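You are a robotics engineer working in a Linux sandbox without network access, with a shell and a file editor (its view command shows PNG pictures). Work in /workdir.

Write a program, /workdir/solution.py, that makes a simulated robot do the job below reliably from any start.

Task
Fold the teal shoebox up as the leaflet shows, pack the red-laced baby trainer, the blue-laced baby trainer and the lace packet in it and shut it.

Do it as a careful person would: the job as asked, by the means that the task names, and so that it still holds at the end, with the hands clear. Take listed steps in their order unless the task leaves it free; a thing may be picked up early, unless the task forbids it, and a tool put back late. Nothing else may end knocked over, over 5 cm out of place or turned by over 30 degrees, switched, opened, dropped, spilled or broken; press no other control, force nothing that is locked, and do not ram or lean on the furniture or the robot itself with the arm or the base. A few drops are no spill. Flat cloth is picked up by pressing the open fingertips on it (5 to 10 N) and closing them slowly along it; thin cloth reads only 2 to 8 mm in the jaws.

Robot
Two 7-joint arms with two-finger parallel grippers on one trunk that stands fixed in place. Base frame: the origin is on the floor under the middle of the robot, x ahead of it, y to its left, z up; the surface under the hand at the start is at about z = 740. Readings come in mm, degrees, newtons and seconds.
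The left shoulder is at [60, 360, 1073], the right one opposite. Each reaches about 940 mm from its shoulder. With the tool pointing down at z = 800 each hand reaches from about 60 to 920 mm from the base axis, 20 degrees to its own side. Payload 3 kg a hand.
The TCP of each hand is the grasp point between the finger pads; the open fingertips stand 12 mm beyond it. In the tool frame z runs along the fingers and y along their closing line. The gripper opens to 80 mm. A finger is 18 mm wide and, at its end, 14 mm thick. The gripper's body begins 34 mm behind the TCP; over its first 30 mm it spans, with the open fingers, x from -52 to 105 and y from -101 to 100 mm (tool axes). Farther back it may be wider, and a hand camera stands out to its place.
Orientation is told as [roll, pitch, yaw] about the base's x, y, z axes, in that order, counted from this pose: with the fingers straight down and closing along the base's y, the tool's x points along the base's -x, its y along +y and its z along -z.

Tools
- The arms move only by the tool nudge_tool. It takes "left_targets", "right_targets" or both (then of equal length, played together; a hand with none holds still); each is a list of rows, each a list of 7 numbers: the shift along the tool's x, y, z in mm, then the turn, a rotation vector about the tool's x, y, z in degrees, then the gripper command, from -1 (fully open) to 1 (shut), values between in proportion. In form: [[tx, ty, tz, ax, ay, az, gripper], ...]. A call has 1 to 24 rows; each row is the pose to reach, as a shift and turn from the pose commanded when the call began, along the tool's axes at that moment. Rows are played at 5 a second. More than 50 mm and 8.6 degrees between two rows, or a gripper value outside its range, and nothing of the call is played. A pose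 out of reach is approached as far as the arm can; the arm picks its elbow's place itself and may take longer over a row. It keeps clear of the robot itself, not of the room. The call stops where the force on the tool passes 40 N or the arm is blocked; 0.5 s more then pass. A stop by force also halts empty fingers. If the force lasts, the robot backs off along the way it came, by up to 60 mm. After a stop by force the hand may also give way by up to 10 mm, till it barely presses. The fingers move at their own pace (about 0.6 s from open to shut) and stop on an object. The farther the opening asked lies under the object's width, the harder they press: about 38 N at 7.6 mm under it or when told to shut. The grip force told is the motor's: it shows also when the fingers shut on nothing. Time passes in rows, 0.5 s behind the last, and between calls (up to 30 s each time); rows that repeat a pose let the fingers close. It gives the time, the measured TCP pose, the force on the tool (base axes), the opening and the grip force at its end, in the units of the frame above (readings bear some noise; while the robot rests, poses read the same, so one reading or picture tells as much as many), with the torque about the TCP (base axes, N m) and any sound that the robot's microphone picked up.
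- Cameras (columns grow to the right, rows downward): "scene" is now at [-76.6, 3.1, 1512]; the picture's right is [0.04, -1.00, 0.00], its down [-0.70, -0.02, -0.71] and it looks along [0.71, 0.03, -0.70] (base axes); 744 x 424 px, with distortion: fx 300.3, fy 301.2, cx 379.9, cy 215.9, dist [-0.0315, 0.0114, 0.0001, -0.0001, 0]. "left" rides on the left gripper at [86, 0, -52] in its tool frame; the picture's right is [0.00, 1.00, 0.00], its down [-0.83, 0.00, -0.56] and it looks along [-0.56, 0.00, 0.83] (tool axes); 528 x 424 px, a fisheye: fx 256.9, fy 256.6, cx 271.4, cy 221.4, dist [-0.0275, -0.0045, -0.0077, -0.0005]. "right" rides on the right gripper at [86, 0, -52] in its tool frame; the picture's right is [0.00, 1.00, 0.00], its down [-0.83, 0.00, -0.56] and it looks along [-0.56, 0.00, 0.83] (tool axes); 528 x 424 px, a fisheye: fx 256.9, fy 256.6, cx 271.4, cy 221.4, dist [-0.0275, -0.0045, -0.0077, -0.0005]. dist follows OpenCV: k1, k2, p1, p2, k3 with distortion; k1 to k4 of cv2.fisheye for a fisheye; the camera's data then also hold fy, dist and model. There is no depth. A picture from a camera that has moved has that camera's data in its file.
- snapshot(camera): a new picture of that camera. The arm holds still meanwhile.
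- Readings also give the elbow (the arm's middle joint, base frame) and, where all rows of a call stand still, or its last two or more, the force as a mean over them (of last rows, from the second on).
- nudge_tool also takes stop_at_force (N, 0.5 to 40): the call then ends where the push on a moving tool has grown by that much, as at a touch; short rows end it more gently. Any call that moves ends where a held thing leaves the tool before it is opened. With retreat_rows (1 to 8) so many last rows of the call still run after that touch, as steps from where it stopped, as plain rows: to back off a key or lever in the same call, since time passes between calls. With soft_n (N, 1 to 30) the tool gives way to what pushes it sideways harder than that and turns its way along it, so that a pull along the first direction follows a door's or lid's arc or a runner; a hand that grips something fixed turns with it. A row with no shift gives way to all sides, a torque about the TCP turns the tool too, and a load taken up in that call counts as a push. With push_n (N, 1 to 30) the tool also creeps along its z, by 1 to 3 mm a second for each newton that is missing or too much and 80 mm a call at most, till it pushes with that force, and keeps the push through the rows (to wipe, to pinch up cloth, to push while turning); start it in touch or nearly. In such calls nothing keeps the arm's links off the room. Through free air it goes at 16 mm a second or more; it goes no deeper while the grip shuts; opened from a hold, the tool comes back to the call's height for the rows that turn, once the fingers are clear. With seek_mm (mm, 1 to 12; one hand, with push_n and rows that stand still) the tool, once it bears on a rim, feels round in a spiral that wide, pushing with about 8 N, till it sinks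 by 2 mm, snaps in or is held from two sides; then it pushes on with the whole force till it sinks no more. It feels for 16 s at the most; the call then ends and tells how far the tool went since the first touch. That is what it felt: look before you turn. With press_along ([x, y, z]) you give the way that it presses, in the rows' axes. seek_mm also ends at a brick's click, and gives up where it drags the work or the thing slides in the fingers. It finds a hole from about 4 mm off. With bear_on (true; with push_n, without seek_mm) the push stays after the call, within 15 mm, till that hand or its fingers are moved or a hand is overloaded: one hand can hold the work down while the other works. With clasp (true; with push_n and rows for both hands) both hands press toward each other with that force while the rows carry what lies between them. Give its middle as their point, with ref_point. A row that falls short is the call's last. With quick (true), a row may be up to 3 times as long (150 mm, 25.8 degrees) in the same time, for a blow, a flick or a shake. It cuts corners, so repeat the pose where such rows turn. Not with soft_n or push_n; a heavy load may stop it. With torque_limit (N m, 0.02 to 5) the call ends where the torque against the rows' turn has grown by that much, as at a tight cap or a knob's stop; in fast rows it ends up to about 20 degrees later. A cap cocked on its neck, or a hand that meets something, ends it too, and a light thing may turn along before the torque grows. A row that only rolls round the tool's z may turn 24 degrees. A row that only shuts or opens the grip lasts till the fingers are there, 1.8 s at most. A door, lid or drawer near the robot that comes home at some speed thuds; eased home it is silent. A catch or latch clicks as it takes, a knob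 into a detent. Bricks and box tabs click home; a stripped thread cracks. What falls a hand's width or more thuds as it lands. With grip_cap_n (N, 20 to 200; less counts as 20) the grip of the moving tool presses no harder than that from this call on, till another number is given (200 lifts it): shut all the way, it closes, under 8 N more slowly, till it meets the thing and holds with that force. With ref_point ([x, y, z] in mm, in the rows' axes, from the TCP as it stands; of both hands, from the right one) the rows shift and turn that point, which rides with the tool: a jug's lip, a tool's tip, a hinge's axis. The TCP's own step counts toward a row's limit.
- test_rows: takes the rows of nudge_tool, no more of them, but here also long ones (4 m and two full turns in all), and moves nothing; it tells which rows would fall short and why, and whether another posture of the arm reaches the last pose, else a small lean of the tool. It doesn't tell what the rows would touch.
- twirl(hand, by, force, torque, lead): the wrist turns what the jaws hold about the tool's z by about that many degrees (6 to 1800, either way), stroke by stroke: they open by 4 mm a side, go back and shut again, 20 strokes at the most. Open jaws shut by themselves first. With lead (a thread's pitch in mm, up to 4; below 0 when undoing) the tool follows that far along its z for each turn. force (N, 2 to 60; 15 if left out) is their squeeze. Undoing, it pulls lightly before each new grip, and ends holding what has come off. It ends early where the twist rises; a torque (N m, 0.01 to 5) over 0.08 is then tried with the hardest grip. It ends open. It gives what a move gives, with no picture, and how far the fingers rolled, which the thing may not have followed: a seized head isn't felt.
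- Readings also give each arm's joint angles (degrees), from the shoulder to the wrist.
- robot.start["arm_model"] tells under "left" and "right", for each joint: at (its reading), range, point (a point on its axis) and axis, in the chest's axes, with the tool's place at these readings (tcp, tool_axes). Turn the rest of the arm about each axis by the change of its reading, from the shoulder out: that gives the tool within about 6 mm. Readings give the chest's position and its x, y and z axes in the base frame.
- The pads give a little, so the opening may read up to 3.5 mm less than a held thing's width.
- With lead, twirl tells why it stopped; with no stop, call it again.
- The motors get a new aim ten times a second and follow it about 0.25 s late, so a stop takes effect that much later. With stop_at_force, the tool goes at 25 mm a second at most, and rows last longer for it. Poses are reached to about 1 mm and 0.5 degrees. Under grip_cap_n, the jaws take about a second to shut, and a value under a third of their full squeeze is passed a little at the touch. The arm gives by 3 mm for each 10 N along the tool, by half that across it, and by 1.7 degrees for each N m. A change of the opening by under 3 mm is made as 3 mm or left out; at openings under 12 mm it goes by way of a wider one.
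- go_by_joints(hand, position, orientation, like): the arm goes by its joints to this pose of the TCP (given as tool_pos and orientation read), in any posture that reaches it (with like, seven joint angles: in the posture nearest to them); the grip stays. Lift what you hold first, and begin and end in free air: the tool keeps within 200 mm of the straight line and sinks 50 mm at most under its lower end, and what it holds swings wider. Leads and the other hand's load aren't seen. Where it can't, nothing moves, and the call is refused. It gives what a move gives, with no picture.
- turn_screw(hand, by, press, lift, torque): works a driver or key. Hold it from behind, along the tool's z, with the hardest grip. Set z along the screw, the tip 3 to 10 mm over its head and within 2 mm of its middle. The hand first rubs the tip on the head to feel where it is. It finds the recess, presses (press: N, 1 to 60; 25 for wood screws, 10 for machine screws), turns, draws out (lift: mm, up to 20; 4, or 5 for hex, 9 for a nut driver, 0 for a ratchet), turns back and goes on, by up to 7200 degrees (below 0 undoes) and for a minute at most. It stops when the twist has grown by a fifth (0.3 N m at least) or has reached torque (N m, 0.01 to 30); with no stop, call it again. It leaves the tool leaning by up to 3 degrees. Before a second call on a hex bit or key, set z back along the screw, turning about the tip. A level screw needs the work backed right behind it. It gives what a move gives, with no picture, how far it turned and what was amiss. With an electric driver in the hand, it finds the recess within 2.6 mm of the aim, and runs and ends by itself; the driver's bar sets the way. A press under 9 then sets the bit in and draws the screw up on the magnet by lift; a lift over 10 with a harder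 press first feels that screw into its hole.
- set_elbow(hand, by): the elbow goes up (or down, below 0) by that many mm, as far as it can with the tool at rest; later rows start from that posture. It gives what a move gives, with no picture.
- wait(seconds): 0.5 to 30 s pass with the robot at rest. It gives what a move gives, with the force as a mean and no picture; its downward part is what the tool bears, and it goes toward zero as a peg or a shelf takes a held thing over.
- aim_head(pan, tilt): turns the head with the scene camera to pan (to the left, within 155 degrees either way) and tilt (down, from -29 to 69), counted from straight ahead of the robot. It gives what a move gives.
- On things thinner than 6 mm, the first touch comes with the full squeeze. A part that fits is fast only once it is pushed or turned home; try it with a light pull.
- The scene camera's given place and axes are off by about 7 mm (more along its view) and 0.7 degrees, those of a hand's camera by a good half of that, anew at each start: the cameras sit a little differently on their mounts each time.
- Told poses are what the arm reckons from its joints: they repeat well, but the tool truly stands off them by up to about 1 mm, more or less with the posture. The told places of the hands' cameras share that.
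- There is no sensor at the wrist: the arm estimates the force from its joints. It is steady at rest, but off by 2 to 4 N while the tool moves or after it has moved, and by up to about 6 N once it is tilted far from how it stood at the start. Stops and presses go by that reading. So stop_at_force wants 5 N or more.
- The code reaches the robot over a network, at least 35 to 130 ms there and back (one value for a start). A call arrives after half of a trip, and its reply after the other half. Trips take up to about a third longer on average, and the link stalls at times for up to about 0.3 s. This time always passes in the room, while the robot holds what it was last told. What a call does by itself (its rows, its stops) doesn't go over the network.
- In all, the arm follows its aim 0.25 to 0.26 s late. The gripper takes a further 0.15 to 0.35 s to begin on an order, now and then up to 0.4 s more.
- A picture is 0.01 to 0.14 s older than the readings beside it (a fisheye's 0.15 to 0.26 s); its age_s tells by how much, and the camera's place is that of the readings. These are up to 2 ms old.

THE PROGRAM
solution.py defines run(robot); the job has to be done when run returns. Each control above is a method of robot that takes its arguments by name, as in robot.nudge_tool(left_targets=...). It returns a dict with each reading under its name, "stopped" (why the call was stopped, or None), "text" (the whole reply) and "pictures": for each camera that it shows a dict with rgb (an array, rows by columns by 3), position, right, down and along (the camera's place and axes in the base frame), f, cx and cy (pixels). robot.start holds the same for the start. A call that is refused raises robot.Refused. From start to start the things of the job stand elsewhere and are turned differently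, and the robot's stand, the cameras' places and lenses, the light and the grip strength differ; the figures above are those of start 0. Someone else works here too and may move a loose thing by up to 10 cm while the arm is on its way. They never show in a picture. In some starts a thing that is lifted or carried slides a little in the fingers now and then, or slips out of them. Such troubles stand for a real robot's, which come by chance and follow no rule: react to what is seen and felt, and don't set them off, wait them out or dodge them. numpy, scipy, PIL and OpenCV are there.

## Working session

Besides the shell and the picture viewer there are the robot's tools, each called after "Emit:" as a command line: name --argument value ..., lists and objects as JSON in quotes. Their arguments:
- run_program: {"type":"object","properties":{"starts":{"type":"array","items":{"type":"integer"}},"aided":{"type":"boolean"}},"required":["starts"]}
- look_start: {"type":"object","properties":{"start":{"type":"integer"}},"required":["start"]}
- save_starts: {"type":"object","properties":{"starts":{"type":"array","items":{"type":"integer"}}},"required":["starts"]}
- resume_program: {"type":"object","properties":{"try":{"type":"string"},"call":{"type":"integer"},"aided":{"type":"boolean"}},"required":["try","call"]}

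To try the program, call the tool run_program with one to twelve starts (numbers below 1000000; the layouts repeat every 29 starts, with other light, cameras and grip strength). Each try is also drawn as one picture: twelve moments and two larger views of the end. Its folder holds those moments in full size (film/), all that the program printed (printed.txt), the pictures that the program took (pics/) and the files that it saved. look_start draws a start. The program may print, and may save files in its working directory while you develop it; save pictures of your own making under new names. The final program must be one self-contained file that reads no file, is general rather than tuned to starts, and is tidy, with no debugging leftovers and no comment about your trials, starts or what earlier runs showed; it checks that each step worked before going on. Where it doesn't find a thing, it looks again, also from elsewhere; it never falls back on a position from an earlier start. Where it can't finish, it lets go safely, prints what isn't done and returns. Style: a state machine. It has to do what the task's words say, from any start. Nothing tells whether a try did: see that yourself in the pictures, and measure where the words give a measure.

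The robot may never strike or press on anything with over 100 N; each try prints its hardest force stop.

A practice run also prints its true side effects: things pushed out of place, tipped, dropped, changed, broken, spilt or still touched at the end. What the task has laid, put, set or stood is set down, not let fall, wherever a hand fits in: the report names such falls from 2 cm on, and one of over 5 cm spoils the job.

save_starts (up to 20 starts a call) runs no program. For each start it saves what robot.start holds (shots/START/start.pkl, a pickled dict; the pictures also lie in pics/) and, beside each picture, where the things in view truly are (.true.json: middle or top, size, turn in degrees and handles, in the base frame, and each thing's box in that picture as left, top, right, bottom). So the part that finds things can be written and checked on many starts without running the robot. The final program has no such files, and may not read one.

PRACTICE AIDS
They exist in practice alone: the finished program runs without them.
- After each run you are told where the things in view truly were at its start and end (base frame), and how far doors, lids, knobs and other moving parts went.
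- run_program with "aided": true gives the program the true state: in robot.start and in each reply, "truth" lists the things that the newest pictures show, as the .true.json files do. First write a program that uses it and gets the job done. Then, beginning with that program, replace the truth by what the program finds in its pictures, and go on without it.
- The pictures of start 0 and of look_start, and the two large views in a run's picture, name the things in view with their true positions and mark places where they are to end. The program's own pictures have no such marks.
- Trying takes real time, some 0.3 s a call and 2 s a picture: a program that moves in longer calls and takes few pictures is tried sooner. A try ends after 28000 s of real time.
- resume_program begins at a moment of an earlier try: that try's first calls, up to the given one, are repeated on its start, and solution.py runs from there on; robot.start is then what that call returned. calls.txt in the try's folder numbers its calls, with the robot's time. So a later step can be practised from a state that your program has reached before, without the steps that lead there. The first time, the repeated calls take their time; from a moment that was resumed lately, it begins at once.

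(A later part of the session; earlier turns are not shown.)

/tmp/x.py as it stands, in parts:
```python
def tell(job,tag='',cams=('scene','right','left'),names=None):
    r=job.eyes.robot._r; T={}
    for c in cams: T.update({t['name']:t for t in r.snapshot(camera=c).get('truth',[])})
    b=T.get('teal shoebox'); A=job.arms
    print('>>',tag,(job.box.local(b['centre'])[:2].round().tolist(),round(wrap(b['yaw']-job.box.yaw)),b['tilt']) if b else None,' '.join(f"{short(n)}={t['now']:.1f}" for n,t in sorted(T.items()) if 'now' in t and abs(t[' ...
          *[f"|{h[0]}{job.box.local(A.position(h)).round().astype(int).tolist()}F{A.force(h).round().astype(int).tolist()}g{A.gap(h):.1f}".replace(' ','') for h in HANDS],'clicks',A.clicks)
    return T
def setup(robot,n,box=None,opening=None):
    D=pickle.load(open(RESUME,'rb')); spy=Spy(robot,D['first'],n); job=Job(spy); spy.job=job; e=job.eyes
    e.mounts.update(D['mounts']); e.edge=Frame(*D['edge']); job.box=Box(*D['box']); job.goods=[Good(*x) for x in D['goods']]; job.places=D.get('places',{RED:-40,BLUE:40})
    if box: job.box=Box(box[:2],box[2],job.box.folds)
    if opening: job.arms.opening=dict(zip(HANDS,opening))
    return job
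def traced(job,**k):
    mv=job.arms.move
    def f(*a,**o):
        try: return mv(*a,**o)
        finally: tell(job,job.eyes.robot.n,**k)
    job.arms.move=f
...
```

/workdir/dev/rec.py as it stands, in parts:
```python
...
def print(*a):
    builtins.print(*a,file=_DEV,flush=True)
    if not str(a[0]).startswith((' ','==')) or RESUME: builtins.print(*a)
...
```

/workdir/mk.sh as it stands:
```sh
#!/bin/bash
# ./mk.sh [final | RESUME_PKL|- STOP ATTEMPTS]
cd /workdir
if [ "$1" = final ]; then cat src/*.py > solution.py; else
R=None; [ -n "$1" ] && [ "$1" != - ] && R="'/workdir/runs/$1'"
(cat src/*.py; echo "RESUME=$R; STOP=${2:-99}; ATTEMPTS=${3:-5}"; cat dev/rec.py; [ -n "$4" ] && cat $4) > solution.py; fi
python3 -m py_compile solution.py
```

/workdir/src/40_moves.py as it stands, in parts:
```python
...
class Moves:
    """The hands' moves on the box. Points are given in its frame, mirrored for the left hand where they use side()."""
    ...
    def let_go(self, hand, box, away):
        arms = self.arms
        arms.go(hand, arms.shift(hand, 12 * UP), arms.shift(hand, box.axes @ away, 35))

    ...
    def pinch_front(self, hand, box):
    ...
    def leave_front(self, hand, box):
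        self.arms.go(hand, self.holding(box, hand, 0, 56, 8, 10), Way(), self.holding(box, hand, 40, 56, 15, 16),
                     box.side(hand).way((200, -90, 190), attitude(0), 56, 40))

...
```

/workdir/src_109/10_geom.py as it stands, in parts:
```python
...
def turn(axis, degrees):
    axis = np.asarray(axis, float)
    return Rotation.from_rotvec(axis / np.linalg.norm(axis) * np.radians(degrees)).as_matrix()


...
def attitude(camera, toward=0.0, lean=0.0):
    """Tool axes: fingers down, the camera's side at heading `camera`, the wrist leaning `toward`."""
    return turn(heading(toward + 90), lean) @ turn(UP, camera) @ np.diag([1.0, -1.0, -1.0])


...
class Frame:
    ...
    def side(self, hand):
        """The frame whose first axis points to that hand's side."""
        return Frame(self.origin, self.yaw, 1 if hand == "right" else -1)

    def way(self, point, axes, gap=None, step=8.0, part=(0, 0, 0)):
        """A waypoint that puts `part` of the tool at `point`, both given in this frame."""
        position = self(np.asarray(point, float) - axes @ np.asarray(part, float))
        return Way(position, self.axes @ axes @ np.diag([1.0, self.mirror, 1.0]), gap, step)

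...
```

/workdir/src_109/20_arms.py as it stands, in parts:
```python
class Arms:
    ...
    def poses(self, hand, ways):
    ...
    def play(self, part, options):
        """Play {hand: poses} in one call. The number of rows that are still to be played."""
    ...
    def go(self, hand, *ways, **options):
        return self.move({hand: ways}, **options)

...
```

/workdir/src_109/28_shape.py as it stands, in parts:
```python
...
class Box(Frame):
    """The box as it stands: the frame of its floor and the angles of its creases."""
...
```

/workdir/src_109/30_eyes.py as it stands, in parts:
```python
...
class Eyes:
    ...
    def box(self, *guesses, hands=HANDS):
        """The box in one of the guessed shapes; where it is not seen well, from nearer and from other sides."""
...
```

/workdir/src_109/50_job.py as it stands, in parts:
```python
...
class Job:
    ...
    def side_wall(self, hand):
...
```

View /tmp/inside.png

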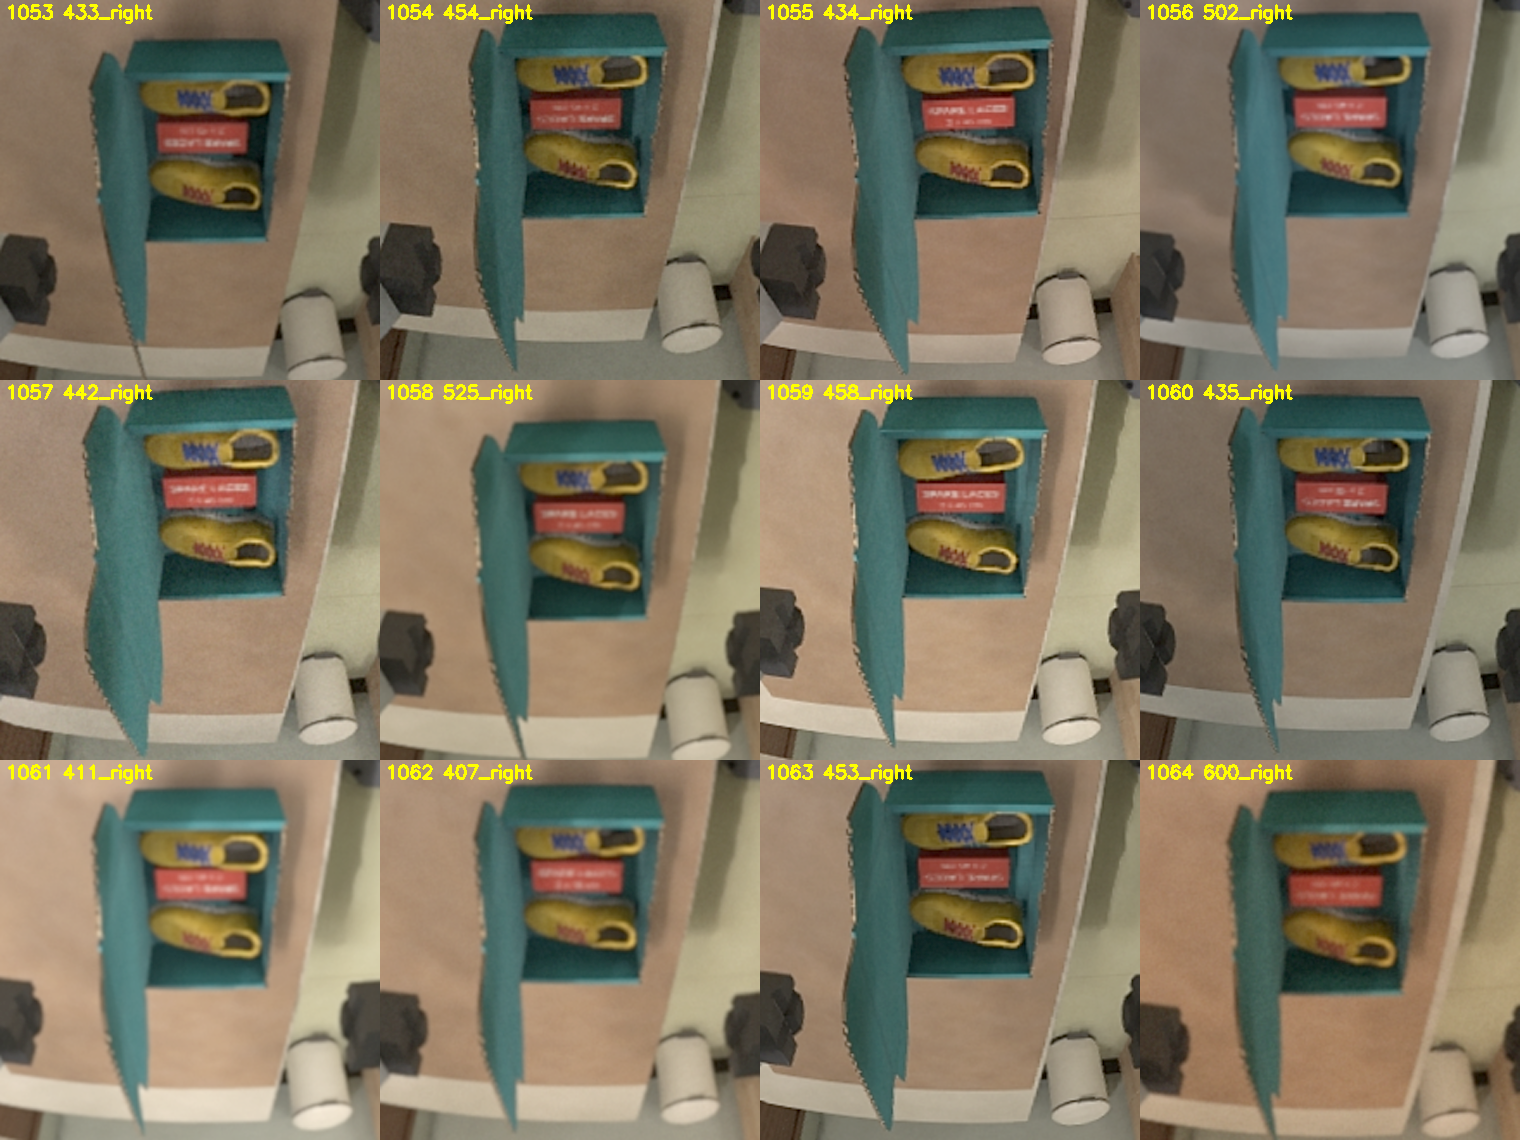

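View /tmp/ends.png

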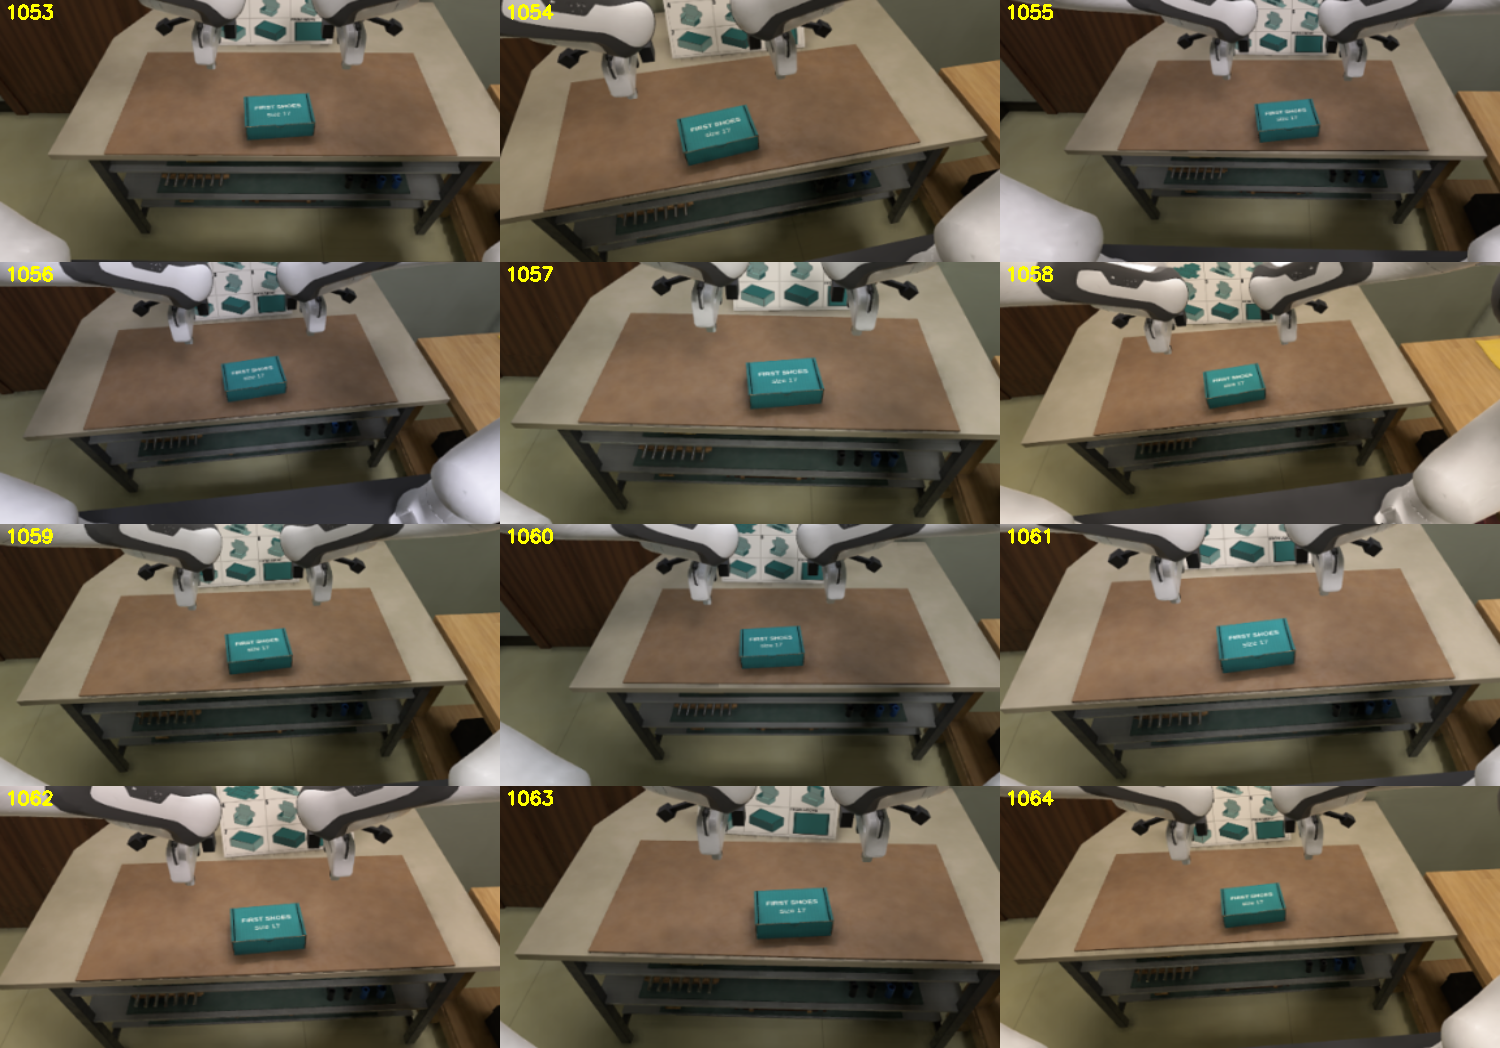

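```bash
cd /workdir; ls runs/109_start1064; awk '{print $1,$2,$4}' runs/109_start1064/calls.txt | grep -v "nudge" | awk '{printf "%s:%s:%s ", $1,$2,substr($3,1,4)}' | cut -c600-2600; echo; ls runs/109_start1064/film; cat dev/pics.py | head -30
```

```text
calls.txt
film
film.png
pics
printed.txt
solution.py
0.2:snap 93:130.3:snap 94:133.1:go_b 96:136.7:go_b 106:159.6:go_b 108:162.9:go_b 110:164.2:snap 111:164.3:snap 112:167.1:go_b 114:171.2:go_b 130:206.7:go_b 132:209.5:go_b 134:210.8:snap 135:210.9:snap 137:215.9:go_b 144:232.2:go_b 146:235.3:go_b 148:236.9:snap 149:237.0:snap 150:239.3:go_b 152:241.5:go_b 166:277.8:go_b 168:280.7:go_b 170:282.1:snap 171:282.2:snap 172:284.6:go_b 174:287.1:go_b 189:324.4:go_b 191:327.5:go_b 193:328.9:snap 194:329.0:snap 195:330.9:go_b 202:344.6:go_b 204:345.9:snap 205:346.0:snap 206:347.8:go_b 211:357.3:go_b 215:368.0:go_b 333:508.1:go_b 335:510.9:go_b 337:512.3:snap 338:512.4:snap 339:514.3:go_b 344:523.7:go_b 348:534.4:go_b 378:590.2:go_b 380:593.4:go_b 382:594.8:snap 383:594.9:snap 385:598.1:go_b 392:615.0:go_b 394:619.4:go_b 396:621.0:snap 397:621.1:snap 398:623.0:go_b 403:632.6:go_b 423:675.6:go_b 425:678.9:go_b 427:680.5:snap 428:680.6:snap 429:683.2:go_b 431:686.6:go_b 433:687.4:snap 434:687.5:snap 438:692.4:snap 440:693.7:snap 443:698.6:snap 447:704.3:snap 449:707.5:snap 451:709.8:snap 455:720.0:go_b 457:724.1:go_b 459:725.0:snap 460:725.1:snap 461:727.6:go_b 463:731.1:go_b 465:731.9:snap 466:732.1:snap 471:741.0:snap 473:742.5:snap 476:747.8:snap 481:757.7:snap 483:761.1:snap 485:763.2:snap 489:775.2:go_b 491:778.8:go_b 493:779.6:snap 494:779.8:snap 501:800.8:go_b 503:804.1:go_b 505:805.7:snap 506:805.8:snap 507:808.3:go_b 509:811.7:go_b 511:812.5:snap 512:812.7:snap 516:826.2:go_b 518:830.1:go_b 520:830.9:snap 521:831.0:snap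 525:836.6:snap 527:838.0:snap 530:842.8:snap 533:847.3:snap 535:851.0:snap 537:853.0:snap 541:865.0:go_b 543:867.5:go_b 545:868.3:snap 546:868.4:snap 548:870.9:go_b 552:878.7:go_b 558:894.4:go_b 563:909.0:go_b 565:909.8:snap 566:911.9:go_b 570:922.9:snap 571:927.0:go_b 586:957.6:go_b 588:960.8:go_b 590:962.4:snap 591:962.5:snap 

00_0s.png
01_42s.png
02_75s.png
03_109s.png
04_157s.png
05_228s.png
06_326s.png
07_446s.png
08_613s.png
09_717s.png
10_841s.png
11_963s.png
exec(open('/workdir/dev/lib.py').read())
def pview(run,n,hand,gains=None):
    j=json.load(open(f'/workdir/runs/{run}/pics/{n:03d}_{hand}.json')); p=dict(j); p['rgb']=cv2.imread(f'/workdir/runs/{run}/pics/{n:03d}_{hand}.png')[:,:,::-1]
    if gains is None: gains=pview(run,0,hand,1.0).balance()
    return View(p,np.zeros(6),gains)
def rebuild(run):
    """mounts, edge of a final-build run from its pictures"""
    import os
    fs=sorted(f for f in os.listdir(f'/workdir/runs/{run}/pics') if f.endswith('.png') and not f.startswith('000') and 'scene' not in f)
    e=Eyes.__new__(Eyes); e.mounts={h:np.zeros(6) for h in HANDS}; e.gains={h:pview(run,0,h,1.0).balance() for h in HANDS}; it=iter(fs)
    def get(n,h):
        v=pview(run,n,h,e.gains[h]); v.mount=e.mounts[h]; return v
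    def view(h):
        f=next(it); assert h in f; return get(int(f.split('_')[0]),h)
    e.view=view; e.views_over=lambda *a,**k:[view(h) for h in HANDS]; e.get=get
    e.survey(); return e
```

Emit:
save_starts --starts '[1064,1058,1056]'

```text
shots/1064: start.pkl, pics/000_scene.true.json, pics/000_right.true.json, pics/000_left.true.json
shots/1058: start.pkl, pics/000_scene.true.json, pics/000_right.true.json, pics/000_left.true.json
shots/1056: start.pkl, pics/000_scene.true.json, pics/000_right.true.json, pics/000_left.true.json
```

```bash
cd /workdir; sed -n 205,232p runs/109_start1064/calls.txt | awk '{printf "%s:%s ", $1,$2}'; echo; python3 dev/fromfinal.py 109_start1064 5 205; cat > /tmp/e.py <<'E'
def run(robot):
    job=setup(robot,205); A=job.arms
    traced(job,cams=('scene',),names=('back','lid','front','Rout','Rtop','Rin','Rfe','Rbe'))
    n0=[0]; be=job.moves.bear
    def bear(*a):
        n0[0]+=1
        if n0[0]>6: raise SystemExit
        return be(*a)
    job.moves.bear=bear
    try: job.side_wall('right')
    except (Trouble) as t: print('T',t)
    except SystemExit: pass
E
cat dev/trace.py /tmp/e.py > /tmp/x.py; ./mk.sh 109_start1064/state_205.pkl 99 1 /tmp/x.py
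```

```text
205:346.0 206:347.8 207:349.1 208:351.1 209:352.7 210:355.5 211:357.3 212:358.8 213:362.5 214:365.3 215:368.0 216:369.3 217:370.8 218:373.8 219:376.4 220:381.7 221:385.9 222:390.5 223:392.7 224:395.3 225:396.7 226:397.9 227:398.6 228:399.4 229:400.2 230:401.0 231:401.7 232:402.5 
[565.06241752 100.98924392 746.        ] -90.30414186460663 {'front': 64, 'back': 62, 'lid': 5, 'tuck': 9, 'Lfe': 96, 'Lbe': 89, 'Rfe': 95, 'Rbe': 88} 0.06989833265555104
```

Emit:
resume_program --try "109_start1064" --call 205 --aided true

```text
start 1064: the program ran to its end; ended at 428 s after 93 calls; force stops 1, the hardest at 40 N; side effects: baby box front is still touched; baby box right back ear is still touched; picture: runs/111_start1064/film.png
truly, at the start (base frame, mm): teal shoebox middle [609.0, 64.0, 747.0], turned -75.0 degrees; red-laced baby trainer middle [784.0, 314.0, 766.0], turned -95.0 degrees; teal shoebox inside top [612.0, 65.0, 748.0], turned -75.0 degrees; blue-laced baby trainer middle [792.0, -215.0, 766.0], turned 92.0 degrees; lace packet middle [682.0, -303.0, 755.0], turned -3.0 degrees; teal shoebox left wall top middle [571.0, 204.0, 747.0], turned to -0.0 degrees (shut 90.0, open 0.0); teal shoebox left outer wall middle [579.0, 175.0, 747.0], turned to 0.0 degrees (shut 90.0, open 0.0); teal shoebox left inner wall middle [563.0, 234.0, 747.0], turned to -0.0 degrees (shut 90.0, open 0.0); teal shoebox left front ear middle [500.0, 147.0, 747.0], turned to -0.0 degrees (shut 90.0, open 0.0); teal shoebox left back ear middle [660.0, 190.0, 747.0], turned to 0.0 degrees (shut 90.0, open 0.0); teal shoebox front wall middle [527.0, 42.0, 747.0], turned to 0.0 degrees (shut 90.0, open 0.0); teal shoebox right inner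 wall middle [655.0, -105.0, 747.0], turned to -0.0 degrees (shut 90.0, open 0.0); teal shoebox back wall middle [690.0, 86.0, 747.0], turned to -0.0 degrees (shut 90.0, open 0.0); teal shoebox right wall top middle [647.0, -76.0, 747.0], turned to -0.0 degrees (shut 90.0, open 0.0); teal shoebox left lid wing middle [746.0, 204.0, 747.0], turned to 0.0 degrees (shut 90.0, open 0.0); packing kit board middle [671.0, 33.0, 743.0], turned -90.0 degrees
truly, at the end (base frame, mm): teal shoebox middle [565.0, 101.0, 747.0], turned -90.0 degrees; red-laced baby trainer middle [785.0, 314.0, 766.0], turned -95.0 degrees; teal shoebox inside top [569.0, 101.0, 748.0], turned -90.0 degrees; blue-laced baby trainer middle [793.0, -215.0, 766.0], turned 92.0 degrees; lace packet middle [683.0, -303.0, 755.0], turned -3.0 degrees; teal shoebox right front ear middle [534.0, 18.0, 774.0], turned to 90.8 degrees (shut 90.0, open 0.0); teal shoebox left front ear middle [533.0, 184.0, 774.0], turned to 90.4 degrees (shut 90.0, open 0.0); teal shoebox right outer wall middle [565.0, -14.0, 747.0], turned to 0.0 degrees (shut 90.0, open 0.0); teal shoebox right back ear middle [603.0, 13.0, 778.0], turned to 80.9 degrees (shut 90.0, open 0.0); teal shoebox front wall middle [509.0, 101.0, 775.0], turned to 89.7 degrees (shut 90.0, open 0.0); teal shoebox right wall top middle [565.0, -45.0, 747.0], turned to 0.1 degrees (shut 90.0, open 0.0); teal shoebox left outer wall middle [565.0, 215.0, 747.0], turned to 0.2 degrees (shut 90.0, open 0.0); teal shoebox right inner wall middle [565.0, -75.0, 747.0], turned to 0.2 degrees (shut 90.0, open 0.0); teal shoebox left back ear middle [602.0, 187.0, 778.0], turned to 82.7 degrees (shut 90.0, open 0.0); teal shoebox back wall middle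 [627.0, 101.0, 775.0], turned to 78.8 degrees (shut 90.0, open 0.0); packing kit board middle [671.0, 33.0, 743.0], turned -90.0 degrees
truly, parts that move: teal shoebox left wall top turns from 90 (shut) to 0 (open) degrees: -0 at the start, -0.1 to 0.6 on the way, -0 at the end; teal shoebox left outer wall turns from 90 (shut) to 0 (open) degrees: 0 at the start, -1.9 to 0.6 on the way, 0.2 at the end; teal shoebox left inner wall turns from 90 (shut) to 0 (open) degrees: -0 at the start, -0 to 0.6 on the way, 0.1 at the end; teal shoebox left front ear turns from 90 (shut) to 0 (open) degrees: -0 at the start, -0.1 to 172 on the way, 90.4 at the end; teal shoebox left back ear turns from 90 (shut) to 0 (open) degrees: 0 at the start, -29.1 to 162.9 on the way, 82.7 at the end; teal shoebox front wall turns from 90 (shut) to 0 (open) degrees: 0 at the start, 0 to 126.2 on the way, 89.7 at the end; teal shoebox right inner wall turns from 90 (shut) to 0 (open) degrees: -0 at the start, -0 to 1.3 on the way, 0.2 at the end; teal shoebox back wall turns from 90 (shut) to 0 (open) degrees: -0 at the start, -0.1 to 154.7 on the way, 78.8 at the end
,43]F[2,1,0]g1.9 |r[82,-1,15]F[-3,-1,5]g8.2 clicks 0
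>> 235 ([-1.0, 1.0], 1, 0) back=85.2 front=89.3 Rbe=75.2 Rfe=90.8 |l[-56,-56,43]F[2,2,-1]g1.9 |r[82,0,15]F[-5,-2,10]g8.4 clicks 0
>> 236 ([-1.0, 1.0], 1, 0) back=85.2 front=89.3 Rbe=75.2 Rfe=90.8 |l[-56,-56,43]F[2,2,-1]g1.9 |r[82,0,15]F[-6,-1,12]g8.4 clicks 0
>> 237 ([-1.0, 1.0], 1, 0) back=85.2 front=89.2 Rbe=75.2 Rfe=90.8 |l[-56,-56,43]F[2,2,-1]g1.9 |r[82,0,15]F[-6,-2,14]g8.4 clicks 0
>> 238 ([1.0, -1.0], 0, 0) back=76.7 front=89.9 Rbe=75.8 Rfe=90.8 |l[-55,-56,43]F[1,1,0]g1.9 |r[83,-1,25]F[-1,1,-2]g16.1 clicks 0
>> 239 ([1.0, -0.0], 0, 0) back=75.9 front=89.9 Rbe=80.1 Rfe=90.8 |l[-55,-56,43]F[1,1,0]g1.9 |r[83,-1,30]F[-1,1,-2]g6.3 clicks 0
>> 240 ([-0.0, -0.0], 0, 0) back=80.6 front=89.7 Rbe=79.6 Rfe=90.8 |l[-55,-56,43]F[2,1,0]g1.9 |r[83,-1,26]F[-2,1,0]g6.3 clicks 0
>> 241 ([-0.0, 1.0], 0, 0) back=81.9 front=89.6 Rbe=79.1 Rfe=90.8 |l[-55,-56,43]F[2,0,-1]g1.9 |r[83,0,24]F[-2,1,0]g6.3 clicks 0
>> 242 ([-0.0, 1.0], 0, 0) back=84.4 front=89.5 Rbe=78.8 Rfe=90.8 |l[-56,-56,43]F[3,1,-2]g1.9 |r[83,0,22]F[-1,0,1]g6.3 clicks 0
>> 243 ([-0.0, 1.0], 0, 0) back=85.2 front=89.5 Rbe=78.7 Rfe=90.8 |l[-56,-56,43]F[2,2,0]g1.9 |r[83,-1,22]F[-1,0,1]g6.3 clicks 0
>> 244 ([-0.0, 1.0], 0, 0) back=86.3 front=89.5 Rbe=78.7 Rfe=90.8 |l[-55,-56,43]F[2,2,0]g1.9 |r[83,-1,20]F[-1,0,0]g6.3 clicks 0
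>> 245 ([-0.0, 1.0], 1, 0) back=89.4 front=89.4 Rbe=78.6 Rfe=90.8 |l[-55,-56,43]F[2,1,-1]g1.9 |r[83,-1,18]F[-1,0,1]g6.3 clicks 0
>> 246 ([-0.0, 1.0], 1, 0) back=90.4 front=89.3 Rbe=78.3 Rfe=90.8 |l[-55,-56,43]F[3,1,0]g1.9 |r[83,0,16]F[-3,0,2]g6.5 clicks 0
>> 247 ([-0.0, 1.0], 1, 0) back=89.9 front=89.3 Rbe=77.9 Rfe=90.8 |l[-55,-56,43]F[3,1,-2]g1.9 |r[83,0,15]F[-3,0,3]g6.5 clicks 0
>> 248 ([-0.0, 1.0], 1, 0) back=89.9 front=89.3 Rbe=77.9 Rfe=90.8 |l[-55,-56,43]F[2,1,0]g1.9 |r[83,0,15]F[-4,-1,7]g6.3 clicks 0
>> 249 ([-0.0, 1.0], 1, 0) back=89.9 front=89.3 Rbe=77.9 Rfe=90.8 |l[-55,-56,43]F[3,1,-1]g1.9 |r[83,0,15]F[-6,-2,11]g6.3 clicks 0
>> 250 ([-0.0, 1.0], 1, 0) back=89.9 front=89.2 Rbe=77.9 Rfe=90.8 |l[-55,-56,43]F[3,1,-2]g1.9 |r[83,0,15]F[-7,-3,14]g6.3 clicks 0
>> 251 ([1.0, -0.0], 0, 0) back=75.6 front=89.9 Rbe=77.4 Rfe=90.8 |l[-55,-56,43]F[1,1,0]g1.9 |r[83,0,25]F[-1,1,0]g16.3 clicks 0
>> 252 ([1.0, -1.0], 0, 0) back=73.6 front=90.0 Rbe=81.2 Rfe=90.8 |l[-55,-56,43]F[1,1,0]g1.9 |r[83,-1,30]F[-2,1,0]g8.6 clicks 0
>> 253 ([-0.0, -0.0], 0, 0) back=78.7 front=89.7 Rbe=80.8 Rfe=90.8 |l[-55,-56,43]F[2,1,0]g1.9 |r[83,-1,25]F[-1,0,1]g8.6 clicks 0
```

```bash
cd /workdir; cut -c1-200 runs/111_start1064/dev.txt | head -28
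```

```text
>> 207 ([-0.0, -0.0], 0, 0) front=63.4 lid=3.7 Rbe=82.9 Rfe=90.8 |l[-55,-115,243]F[2,1,-1]g60.0 |r[138,-10,266]F[0,2,0]g80.0 clicks 0
>> 208 ([-0.0, -0.0], 0, 0) back=62.7 front=63.4 lid=3.7 Rbe=82.9 Rfe=90.8 |l[-55,-72,82]F[1,2,-2]g60.0 |r[138,-10,266]F[-1,1,0]g80.0 clicks 0
>> 209 ([-0.0, -0.0], 0, 0) back=62.7 front=63.4 lid=3.7 Rbe=82.9 Rfe=90.8 |l[-55,-70,62]F[3,0,-2]g60.0 |r[138,-10,266]F[-1,1,-1]g80.0 clicks 0
>> 210 ([-0.0, -1.0], -1, 0) back=64.9 front=90.2 lid=3.4 Rbe=82.6 Rfe=90.6 |l[-55,-56,43]F[2,0,0]g1.9 |r[138,-10,266]F[-1,2,0]g80.0 clicks 0
>> 212 ([-0.0, -1.0], -1, 0) back=64.9 front=90.2 Rbe=82.6 Rfe=90.6 |l[-55,-56,43]F[2,0,-1]g1.9 |r[207,160,140]F[0,0,-2]g0.0 clicks 0
>> 213 ([-0.0, -1.0], -1, 0) back=91.8 front=90.3 lid=8.8 Rbe=82.6 Rfe=90.6 |l[-55,-56,43]F[1,1,-1]g1.9 |r[119,52,126]F[0,1,1]g0.0 clicks 0
>> 214 ([-0.0, -1.0], -1, 0) back=85.6 front=90.2 lid=5.4 Rfe=90.6 |l[-55,-56,43]F[1,2,0]g1.9 |r[207,114,140]F[0,2,0]g0.0 clicks 0
>> 216 ([-0.0, -1.0], -1, 0) back=85.6 front=90.2 lid=5.4 Rfe=90.6 |l[-55,-56,43]F[2,0,-1]g1.9 |r[244,0,163]F[1,0,0]g80.0 clicks 0
>> 217 ([-8.0, -1.0], -1, 2) back=81.5 front=87.9 lid=4.6 Rbe=82.5 Rfe=90.6 |l[-63,-56,47]F[1,1,-2]g1.9 |r[244,0,163]F[1,0,0]g80.0 clicks 0
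>> 218 ([-7.0, -1.0], -1, 2) front=87.8 Rbe=82.5 Rfe=90.6 |l[-63,-56,48]F[1,1,-2]g1.9 |r[164,0,56]F[-1,1,2]g80.0 clicks 0
>> 219 ([-0.0, -0.0], 0, 0) front=90.3 Rbe=82.5 Rfe=90.6 |l[-56,-56,44]F[1,3,1]g1.9 |r[158,0,60]F[-1,1,0]g80.0 clicks 0
>> 220 ([1.0, -1.0], 0, 0) back=81.5 front=90.2 lid=4.6 Rbe=82.5 Rfe=90.6 |l[-55,-56,43]F[1,2,0]g1.9 |r[27,0,111]F[0,0,0]g80.0 clicks 0
>> 221 ([1.0, -1.0], 0, 0) back=81.5 front=90.3 Rbe=82.5 |l[-55,-56,43]F[0,1,0]g1.9 |r[213,0,70]F[0,0,0]g48.1 clicks 0
>> 222 ([1.0, -1.0], 0, 0) back=81.5 front=90.3 lid=4.6 Rbe=82.5 Rfe=90.6 |l[-55,-56,43]F[0,2,0]g1.9 |r[79,0,75]F[0,1,-1]g48.1 clicks 0
>> 223 ([-0.0, 1.0], 1, 0) back=88.5 front=89.3 Rbe=79.1 Rfe=90.8 |l[-55,-57,43]F[2,1,-2]g1.9 |r[74,0,41]F[-2,1,1]g31.9 clicks 0
>> 224 ([-0.0, 1.0], 1, 0) back=88.9 front=89.4 Rbe=76.4 Rfe=90.8 |l[-55,-56,43]F[2,1,0]g1.9 |r[80,0,30]F[0,2,0]g18.1 clicks 0
>> 225 ([-0.0, 1.0], 1, 0) back=87.6 front=89.4 Rbe=78.2 Rfe=90.8 |l[-55,-56,43]F[2,0,-1]g1.9 |r[83,0,30]F[-3,2,2]g8.2 clicks 0
>> 226 ([-0.0, 1.0], 1, 0) back=89.7 front=89.4 Rbe=77.7 Rfe=90.8 |l[-55,-56,43]F[1,2,1]g1.9 |r[82,-1,26]F[-3,0,2]g8.2 clicks 0
>> 227 ([-0.0, 1.0], 1, 0) back=89.7 front=89.4 Rbe=77.0 Rfe=90.8 |l[-55,-56,43]F[2,1,0]g1.9 |r[83,0,25]F[-3,0,1]g8.2 clicks 0
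>> 228 ([-0.0, 1.0], 1, 0) back=89.6 front=89.4 Rbe=76.6 Rfe=90.8 |l[-55,-56,43]F[2,2,1]g1.9 |r[83,-1,24]F[-2,0,1]g8.2 clicks 0
>> 229 ([-0.0, 1.0], 1, 0) back=89.8 front=89.4 Rbe=76.2 Rfe=90.8 |l[-55,-56,43]F[1,1,2]g1.9 |r[83,-1,23]F[-2,0,2]g8.2 clicks 0
>> 230 ([-0.0, 1.0], 1, 0) back=89.7 front=89.4 Rbe=75.8 Rfe=90.8 |l[-55,-56,43]F[2,1,0]g1.9 |r[83,0,22]F[-2,0,1]g8.2 clicks 0
>> 231 ([-0.0, 1.0], 1, 0) back=89.9 front=89.4 Rbe=76.3 Rfe=90.8 |l[-55,-56,43]F[2,1,0]g1.9 |r[82,-1,20]F[-2,0,1]g8.2 clicks 0
>> 232 ([-0.0, 1.0], 1, 0) back=90.2 front=89.4 Rbe=75.6 Rfe=90.8 |l[-55,-56,43]F[2,1,0]g1.9 |r[82,0,17]F[-4,0,1]g8.2 clicks 0
>> 233 ([-0.0, 1.0], 1, 0) back=90.1 front=89.4 Rbe=75.4 Rfe=90.8 |l[-55,-56,43]F[2,2,-1]g1.9 |r[82,-1,16]F[-3,0,0]g8.2 clicks 0
>> 234 ([-0.0, 1.0], 1, 0) back=85.9 front=89.4 Rbe=75.2 Rfe=90.8 |l[-55,-56,43]F[2,1,0]g1.9 |r[82,-1,15]F[-3,-1,5]g8.2 clicks 0
>> 235 ([-1.0, 1.0], 1, 0) back=85.2 front=89.3 Rbe=75.2 Rfe=90.8 |l[-56,-56,43]F[2,2,-1]g1.9 |r[82,0,15]F[-5,-2,10]g8.4 clicks 0
>> 236 ([-1.0, 1.0], 1, 0) back=85.2 front=89.3 Rbe=75.2 Rfe=90.8 |l[-56,-56,43]F[2,2,-1]g1.9 |r[82,0,15]F[-6,-1,12]g8.4 clicks 0
```

```bash
cd /workdir; grep -H -E "\|[lr]\[-?6[1-4],-5[4-8],4[6-9]\]" runs/*/dev.txt | cut -c6-200 | awk -F: '{c[$1]++; if(c[$1]<=2)print}' | tail -20
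```

```text
100_start1044/dev.txt:>> 259 |l[-244,0,163][-21,11,32,136,50,39,-31] |r[63,-56,48][31,24,-4,134,86,33,-142]
100_start1044/dev.txt:>> 260 |l[-164,0,56][-12,32,34,130,54,20,-34] |r[63,-56,48][31,24,-4,134,86,33,-142]
101_start1049/dev.txt:>> 222 ([-1.0, 0.0], 0, 10) back=84.8 front=89.8 Lbe=81.2 Lfe=91.2 Lout=9.8 lid=20.9 Rfe=91.6 |l[-63,-56,48]F[-2,0,1]g2.0 |r[244,0,164]F[-2,3,1]g79.6 clicks 0
101_start1049/dev.txt:>> 223 ([-1.0, 1.0], 0, 10) back=84.8 front=89.8 Lbe=81.2 Lfe=91.2 Lout=9.8 Rbe=80.4 Rfe=91.6 |l[-63,-56,48]F[0,0,2]g2.0 |r[164,1,56]F[0,2,1]g79.6 clicks 0
104_start1049/dev.txt:>> 223 ([-2.0, 0.0], 0, 10) back=83.5 |l[-62,-56,48]F[2,1,1]g2.0 |r[244,0,163]F[2,3,2]g80.0 clicks 0
104_start1049/dev.txt:>> 224 ([-2.0, 0.0], 0, 10) back=83.4 |l[-62,-56,48]F[2,0,2]g2.0 |r[164,1,55]F[-1,2,0]g80.0 clicks 0
111_start1064/dev.txt:>> 217 ([-8.0, -1.0], -1, 2) back=81.5 front=87.9 lid=4.6 Rbe=82.5 Rfe=90.6 |l[-63,-56,47]F[1,1,-2]g1.9 |r[244,0,163]F[1,0,0]g80.0 clicks 0
111_start1064/dev.txt:>> 218 ([-7.0, -1.0], -1, 2) front=87.8 Rbe=82.5 Rfe=90.6 |l[-63,-56,48]F[1,1,-2]g1.9 |r[164,0,56]F[-1,1,2]g80.0 clicks 0
```

```bash
cd /workdir; python3 dev/fromfinal.py 109_start1064 5 194; cat > /tmp/e.py <<'E'
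def run(robot):
    job=setup(robot,194); A=job.arms
    names=('back','front','Lfe','Lbe','Lout','Rout')
    tell(job,'start',names=names)
    mv=A.move
    def f(paths,**o):
        (h,ways),=paths.items()
        if len(ways)==5:
            for p in A.poses(h,ways):
                A.play({h:[p]},o); tell(job,job.eyes.robot.n,cams=('scene',),names=names)
            return False
        try: return mv(paths,**o)
        finally: tell(job,job.eyes.robot.n,cams=('scene',),names=names)
    A.move=f
    try: job.moves.pinch_front('left',job.box)
    except (Trouble) as t: print('T',t)
E
cat dev/trace.py /tmp/e.py > /tmp/x.py; ./mk.sh 109_start1064/state_194.pkl 99 1 /tmp/x.py; sed -n 194,203p runs/109_start1064/calls.txt
```

```text
[552.56861373 101.0170713  746.        ] -90.15495058692024 {'front': 57, 'back': 61, 'lid': 5, 'tuck': 9, 'Lfe': 94, 'Lbe': 88, 'Rfe': 94, 'Rbe': 88} 0.07008492228809486
194 329.0 s snapshot
195 330.9 s go_by_joints
196 332.1 s nudge_tool
197 334.1 s nudge_tool
198 335.7 s nudge_tool
199 337.7 s nudge_tool
200 341.1 s nudge_tool
201 343.1 s nudge_tool
202 344.6 s go_by_joints
203 345.9 s nudge_tool
```

Emit:
resume_program --try "109_start1064" --call 194 --aided true

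```text
start 1064: the program ran to its end; ended at 347 s after 32 calls; force stops 0; side effects: baby box front is still touched; picture: runs/112_start1064/film.png
truly, at the start (base frame, mm): teal shoebox middle [609.0, 64.0, 747.0], turned -75.0 degrees; red-laced baby trainer middle [784.0, 314.0, 766.0], turned -95.0 degrees; teal shoebox inside top [612.0, 65.0, 748.0], turned -75.0 degrees; blue-laced baby trainer middle [792.0, -215.0, 766.0], turned 92.0 degrees; lace packet middle [682.0, -303.0, 755.0], turned -3.0 degrees; teal shoebox left wall top middle [571.0, 204.0, 747.0], turned to -0.0 degrees (shut 90.0, open 0.0); teal shoebox left outer wall middle [579.0, 175.0, 747.0], turned to 0.0 degrees (shut 90.0, open 0.0); teal shoebox left inner wall middle [563.0, 234.0, 747.0], turned to -0.0 degrees (shut 90.0, open 0.0); teal shoebox left front ear middle [500.0, 147.0, 747.0], turned to -0.0 degrees (shut 90.0, open 0.0); teal shoebox left back ear middle [660.0, 190.0, 747.0], turned to 0.0 degrees (shut 90.0, open 0.0); teal shoebox front wall middle [527.0, 42.0, 747.0], turned to 0.0 degrees (shut 90.0, open 0.0); teal shoebox right inner wall middle [655.0, -105.0, 747.0], turned to -0.0 degrees (shut 90.0, open 0.0); teal shoebox back wall middle [690.0, 86.0, 747.0], turned to -0.0 degrees (shut 90.0, open 0.0); teal shoebox right wall top middle [647.0, -76.0, 747.0], turned to -0.0 degrees (shut 90.0, open 0.0); teal shoebox left lid wing middle [746.0, 204.0, 747.0], turned to 0.0 degrees (shut 90.0, open 0.0); packing kit board middle [671.0, 33.0, 743.0], turned -90.0 degrees
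truly, at the end (base frame, mm): teal shoebox middle [552.0, 101.0, 747.0], turned -90.0 degrees; red-laced baby trainer middle [785.0, 314.0, 766.0], turned -95.0 degrees; teal shoebox inside top [556.0, 101.0, 748.0], turned -90.0 degrees; blue-laced baby trainer middle [793.0, -215.0, 766.0], turned 92.0 degrees; lace packet middle [683.0, -303.0, 755.0], turned -3.0 degrees; teal shoebox left front ear middle [521.0, 184.0, 774.0], turned to 90.5 degrees (shut 90.0, open 0.0); teal shoebox front wall middle [496.0, 101.0, 775.0], turned to 89.8 degrees (shut 90.0, open 0.0); teal shoebox left outer wall middle [553.0, 215.0, 747.0], turned to 0.2 degrees (shut 90.0, open 0.0); teal shoebox left back ear middle [598.0, 187.0, 782.0], turned to 82.8 degrees (shut 90.0, open 0.0); teal shoebox left wall top middle [553.0, 246.0, 747.0], turned to -0.1 degrees (shut 90.0, open 0.0); teal shoebox back wall middle [621.0, 100.0, 773.0], turned to 64.4 degrees (shut 90.0, open 0.0); teal shoebox left inner wall middle [553.0, 276.0, 747.0], turned to 0.1 degrees (shut 90.0, open 0.0); teal shoebox right front ear middle [521.0, 18.0, 774.0], turned to 90.7 degrees (shut 90.0, open 0.0); teal shoebox right back ear middle [598.0, 14.0, 782.0], turned to 82.7 degrees (shut 90.0, open 0.0); teal shoebox left lid wing middle [655.0, 199.0, 851.0], turned to 0.0 degrees (shut 90.0, open 0.0); teal shoebox lid middle [654.0, 100.0, 849.0], turned to 3.1 degrees (shut 90.0, open 0.0)
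truly, parts that move: teal shoebox left wall top turns from 90 (shut) to 0 (open) degrees: -0 at the start, -0.1 to 0.6 on the way, -0.1 at the end; teal shoebox left outer wall turns from 90 (shut) to 0 (open) degrees: 0 at the start, -1.9 to 0.6 on the way, 0.2 at the end; teal shoebox left inner wall turns from 90 (shut) to 0 (open) degrees: -0 at the start, -0 to 0.6 on the way, 0.1 at the end; teal shoebox left front ear turns from 90 (shut) to 0 (open) degrees: -0 at the start, -0.1 to 172 on the way, 90.5 at the end; teal shoebox left back ear turns from 90 (shut) to 0 (open) degrees: 0 at the start, -29.1 to 162.9 on the way, 82.8 at the end; teal shoebox front wall turns from 90 (shut) to 0 (open) degrees: 0 at the start, 0 to 126.2 on the way, 89.8 at the end; teal shoebox right inner wall turns from 90 (shut) to 0 (open) degrees: -0 at the start, -0 to 1.3 on the way, 0.3 at the end; teal shoebox back wall turns from 90 (shut) to 0 (open) degrees: -0 at the start, -0.1 to 154.7 on the way, 64.4 at the end
>> start ([0.0, -1.0], 0, 0) Lbe=83.1 Lfe=90.6 |l[-140,1,265]F[2,0,-1]g79.4 |r[138,2,266]F[0,1,0]g80.0 clicks 0
>> 196 ([0.0, -1.0], 0, 0) front=55.9 Lbe=83.1 Lfe=90.6 |l[-55,-116,243]F[2,0,-1]g59.5 |r[138,2,266]F[0,1,1]g80.0 clicks 0
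>> 197 ([0.0, -1.0], 0, 0) back=61.8 front=55.9 Lbe=83.1 Lfe=90.6 |l[-55,-71,83]F[0,1,-1]g59.5 |r[138,2,266]F[0,1,1]g80.0 clicks 0
>> 198 ([0.0, -1.0], 0, 0) back=61.8 front=55.9 Lbe=83.1 Lfe=90.6 |l[-55,-69,63]F[1,0,0]g59.5 |r[138,2,266]F[0,1,1]g80.0 clicks 0
>> 199 ([0.0, -1.0], 0, 0) back=61.8 front=55.9 Lbe=83.1 Lfe=90.6 |l[-55,-69,55]F[2,1,0]g59.5 |r[138,2,266]F[-1,1,1]g80.0 clicks 0
>> 200 ([0.0, -1.0], 0, 0) back=61.8 front=55.9 Lbe=83.1 Lfe=90.6 |l[-55,-69,47]F[2,1,-1]g59.5 |r[138,2,266]F[0,2,1]g80.0 clicks 0
>> 201 ([0.0, -1.0], 0, 0) back=61.8 front=56.3 Lbe=83.1 Lfe=90.7 |l[-55,-69,39]F[1,0,0]g59.5 |r[138,2,266]F[0,1,0]g80.0 clicks 0
>> 202 ([2.0, 10.0], -2, 0) back=62.5 front=59.5 Lbe=83.1 Lfe=90.6 |l[-55,-66,42]F[2,0,2]g15.0 |r[138,2,266]F[0,1,1]g80.0 clicks 0
   TEXT 203 stopped in row 1 (left hand): the held thing left the tool; the commanded pose is now the measured one
>> 203 ([2.0, 10.0], -1, 0) back=62.5 front=63.9 Lbe=83.1 Lfe=90.6 |l[-55,-63,43]F[0,0,0]g13.9 |r[138,2,266]F[0,1,0]g80.0 clicks 0
>> 204 ([2.0, 10.0], -1, 0) back=62.5 front=63.9 Lbe=83.1 Lfe=90.6 |l[-55,-63,42]F[0,0,2]g13.9 |r[138,2,266]F[0,1,1]g80.0 clicks 0
>> 205 ([2.0, 12.0], -2, 0) back=62.5 front=65.2 Lbe=83.1 Lfe=90.6 |l[-55,-60,42]F[0,0,-2]g13.7 |r[138,2,266]F[0,1,0]g80.0 clicks 0
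>> 206 ([2.0, 13.0], -2, 0) back=62.5 front=65.2 Lbe=83.1 Lfe=90.6 |l[-55,-58,43]F[1,0,-2]g13.7 |r[138,2,266]F[0,1,0]g80.0 clicks 0
>> 207 ([0.0, -1.0], 0, 0) back=64.4 front=89.8 Lbe=82.8 Lfe=90.5 |l[-55,-56,44]F[0,0,0]g1.9 |r[138,2,266]F[0,1,1]g80.0 clicks 0
>> 208 ([0.0, -1.0], 0, 0) back=64.4 front=89.8 Lbe=82.8 Lfe=90.5 |l[-55,-56,44]F[0,0,1]g1.9 |r[138,2,266]F[0,1,0]g80.0 clicks 0
>> 209 ([0.0, -1.0], 0, 0) back=64.4 front=89.8 Lbe=82.8 Lfe=90.5 |l[-55,-56,44]F[0,0,1]g1.9 |r[138,2,266]F[0,1,0]g80.0 clicks 0
```

```bash
cd /workdir; cat > /tmp/e.py <<'E'
def run(robot):
    job=setup(robot,205); A=job.arms; M=job.moves
    names=('front','Lfe','Lout')
    P={}
    def holding(box, hand, lift=0.0, gap=0.0, step=8.0, out=0.0, roll=0.0):
        tip, pivot = turn((0, 1, 0), roll), np.array([85.5, 0, 0])
        point = pivot + tip @ (np.array([P['u'], -56 - out, P['w'] + lift]) - pivot)
        return box.side(hand).way(point, tip @ attitude(0, 0, P['lean']), gap, step)
    Moves.holding=staticmethod(holding)
    for u,w,lean in ((55,43,29),(55,43,29),(55,43,26),(55,40,29),(52,41,29),(55,45,29),(55,43,29)):
        P.update(u=u,w=w,lean=lean)
        try:
            M.pinch_front('left',job.box); T=tell(job,('pinched',u,w,lean),cams=('scene',),names=names)
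            print(A.reading['left_finger_force'],A.reading['left_moment'])
            for k in range(2):
                A.go('left',M.holding(job.box,'left',roll=10,step=2)); tell(job,'rolled',cams=('scene',),names=names)
                A.go('left',M.holding(job.box,'left',step=1))
            M.leave_front('left',job.box); T=tell(job,'left',cams=('scene',),names=names); b=T['teal shoebox']
            job.box=Box(b['centre'][:2],b['yaw'],job.box.folds)
        except (Trouble) as t: print('T',t); job.let_go()
E
cat dev/trace.py /tmp/e.py > /tmp/x.py; ./mk.sh 109_start1064/state_205.pkl 99 1 /tmp/x.py
```

```text
(no output)
```

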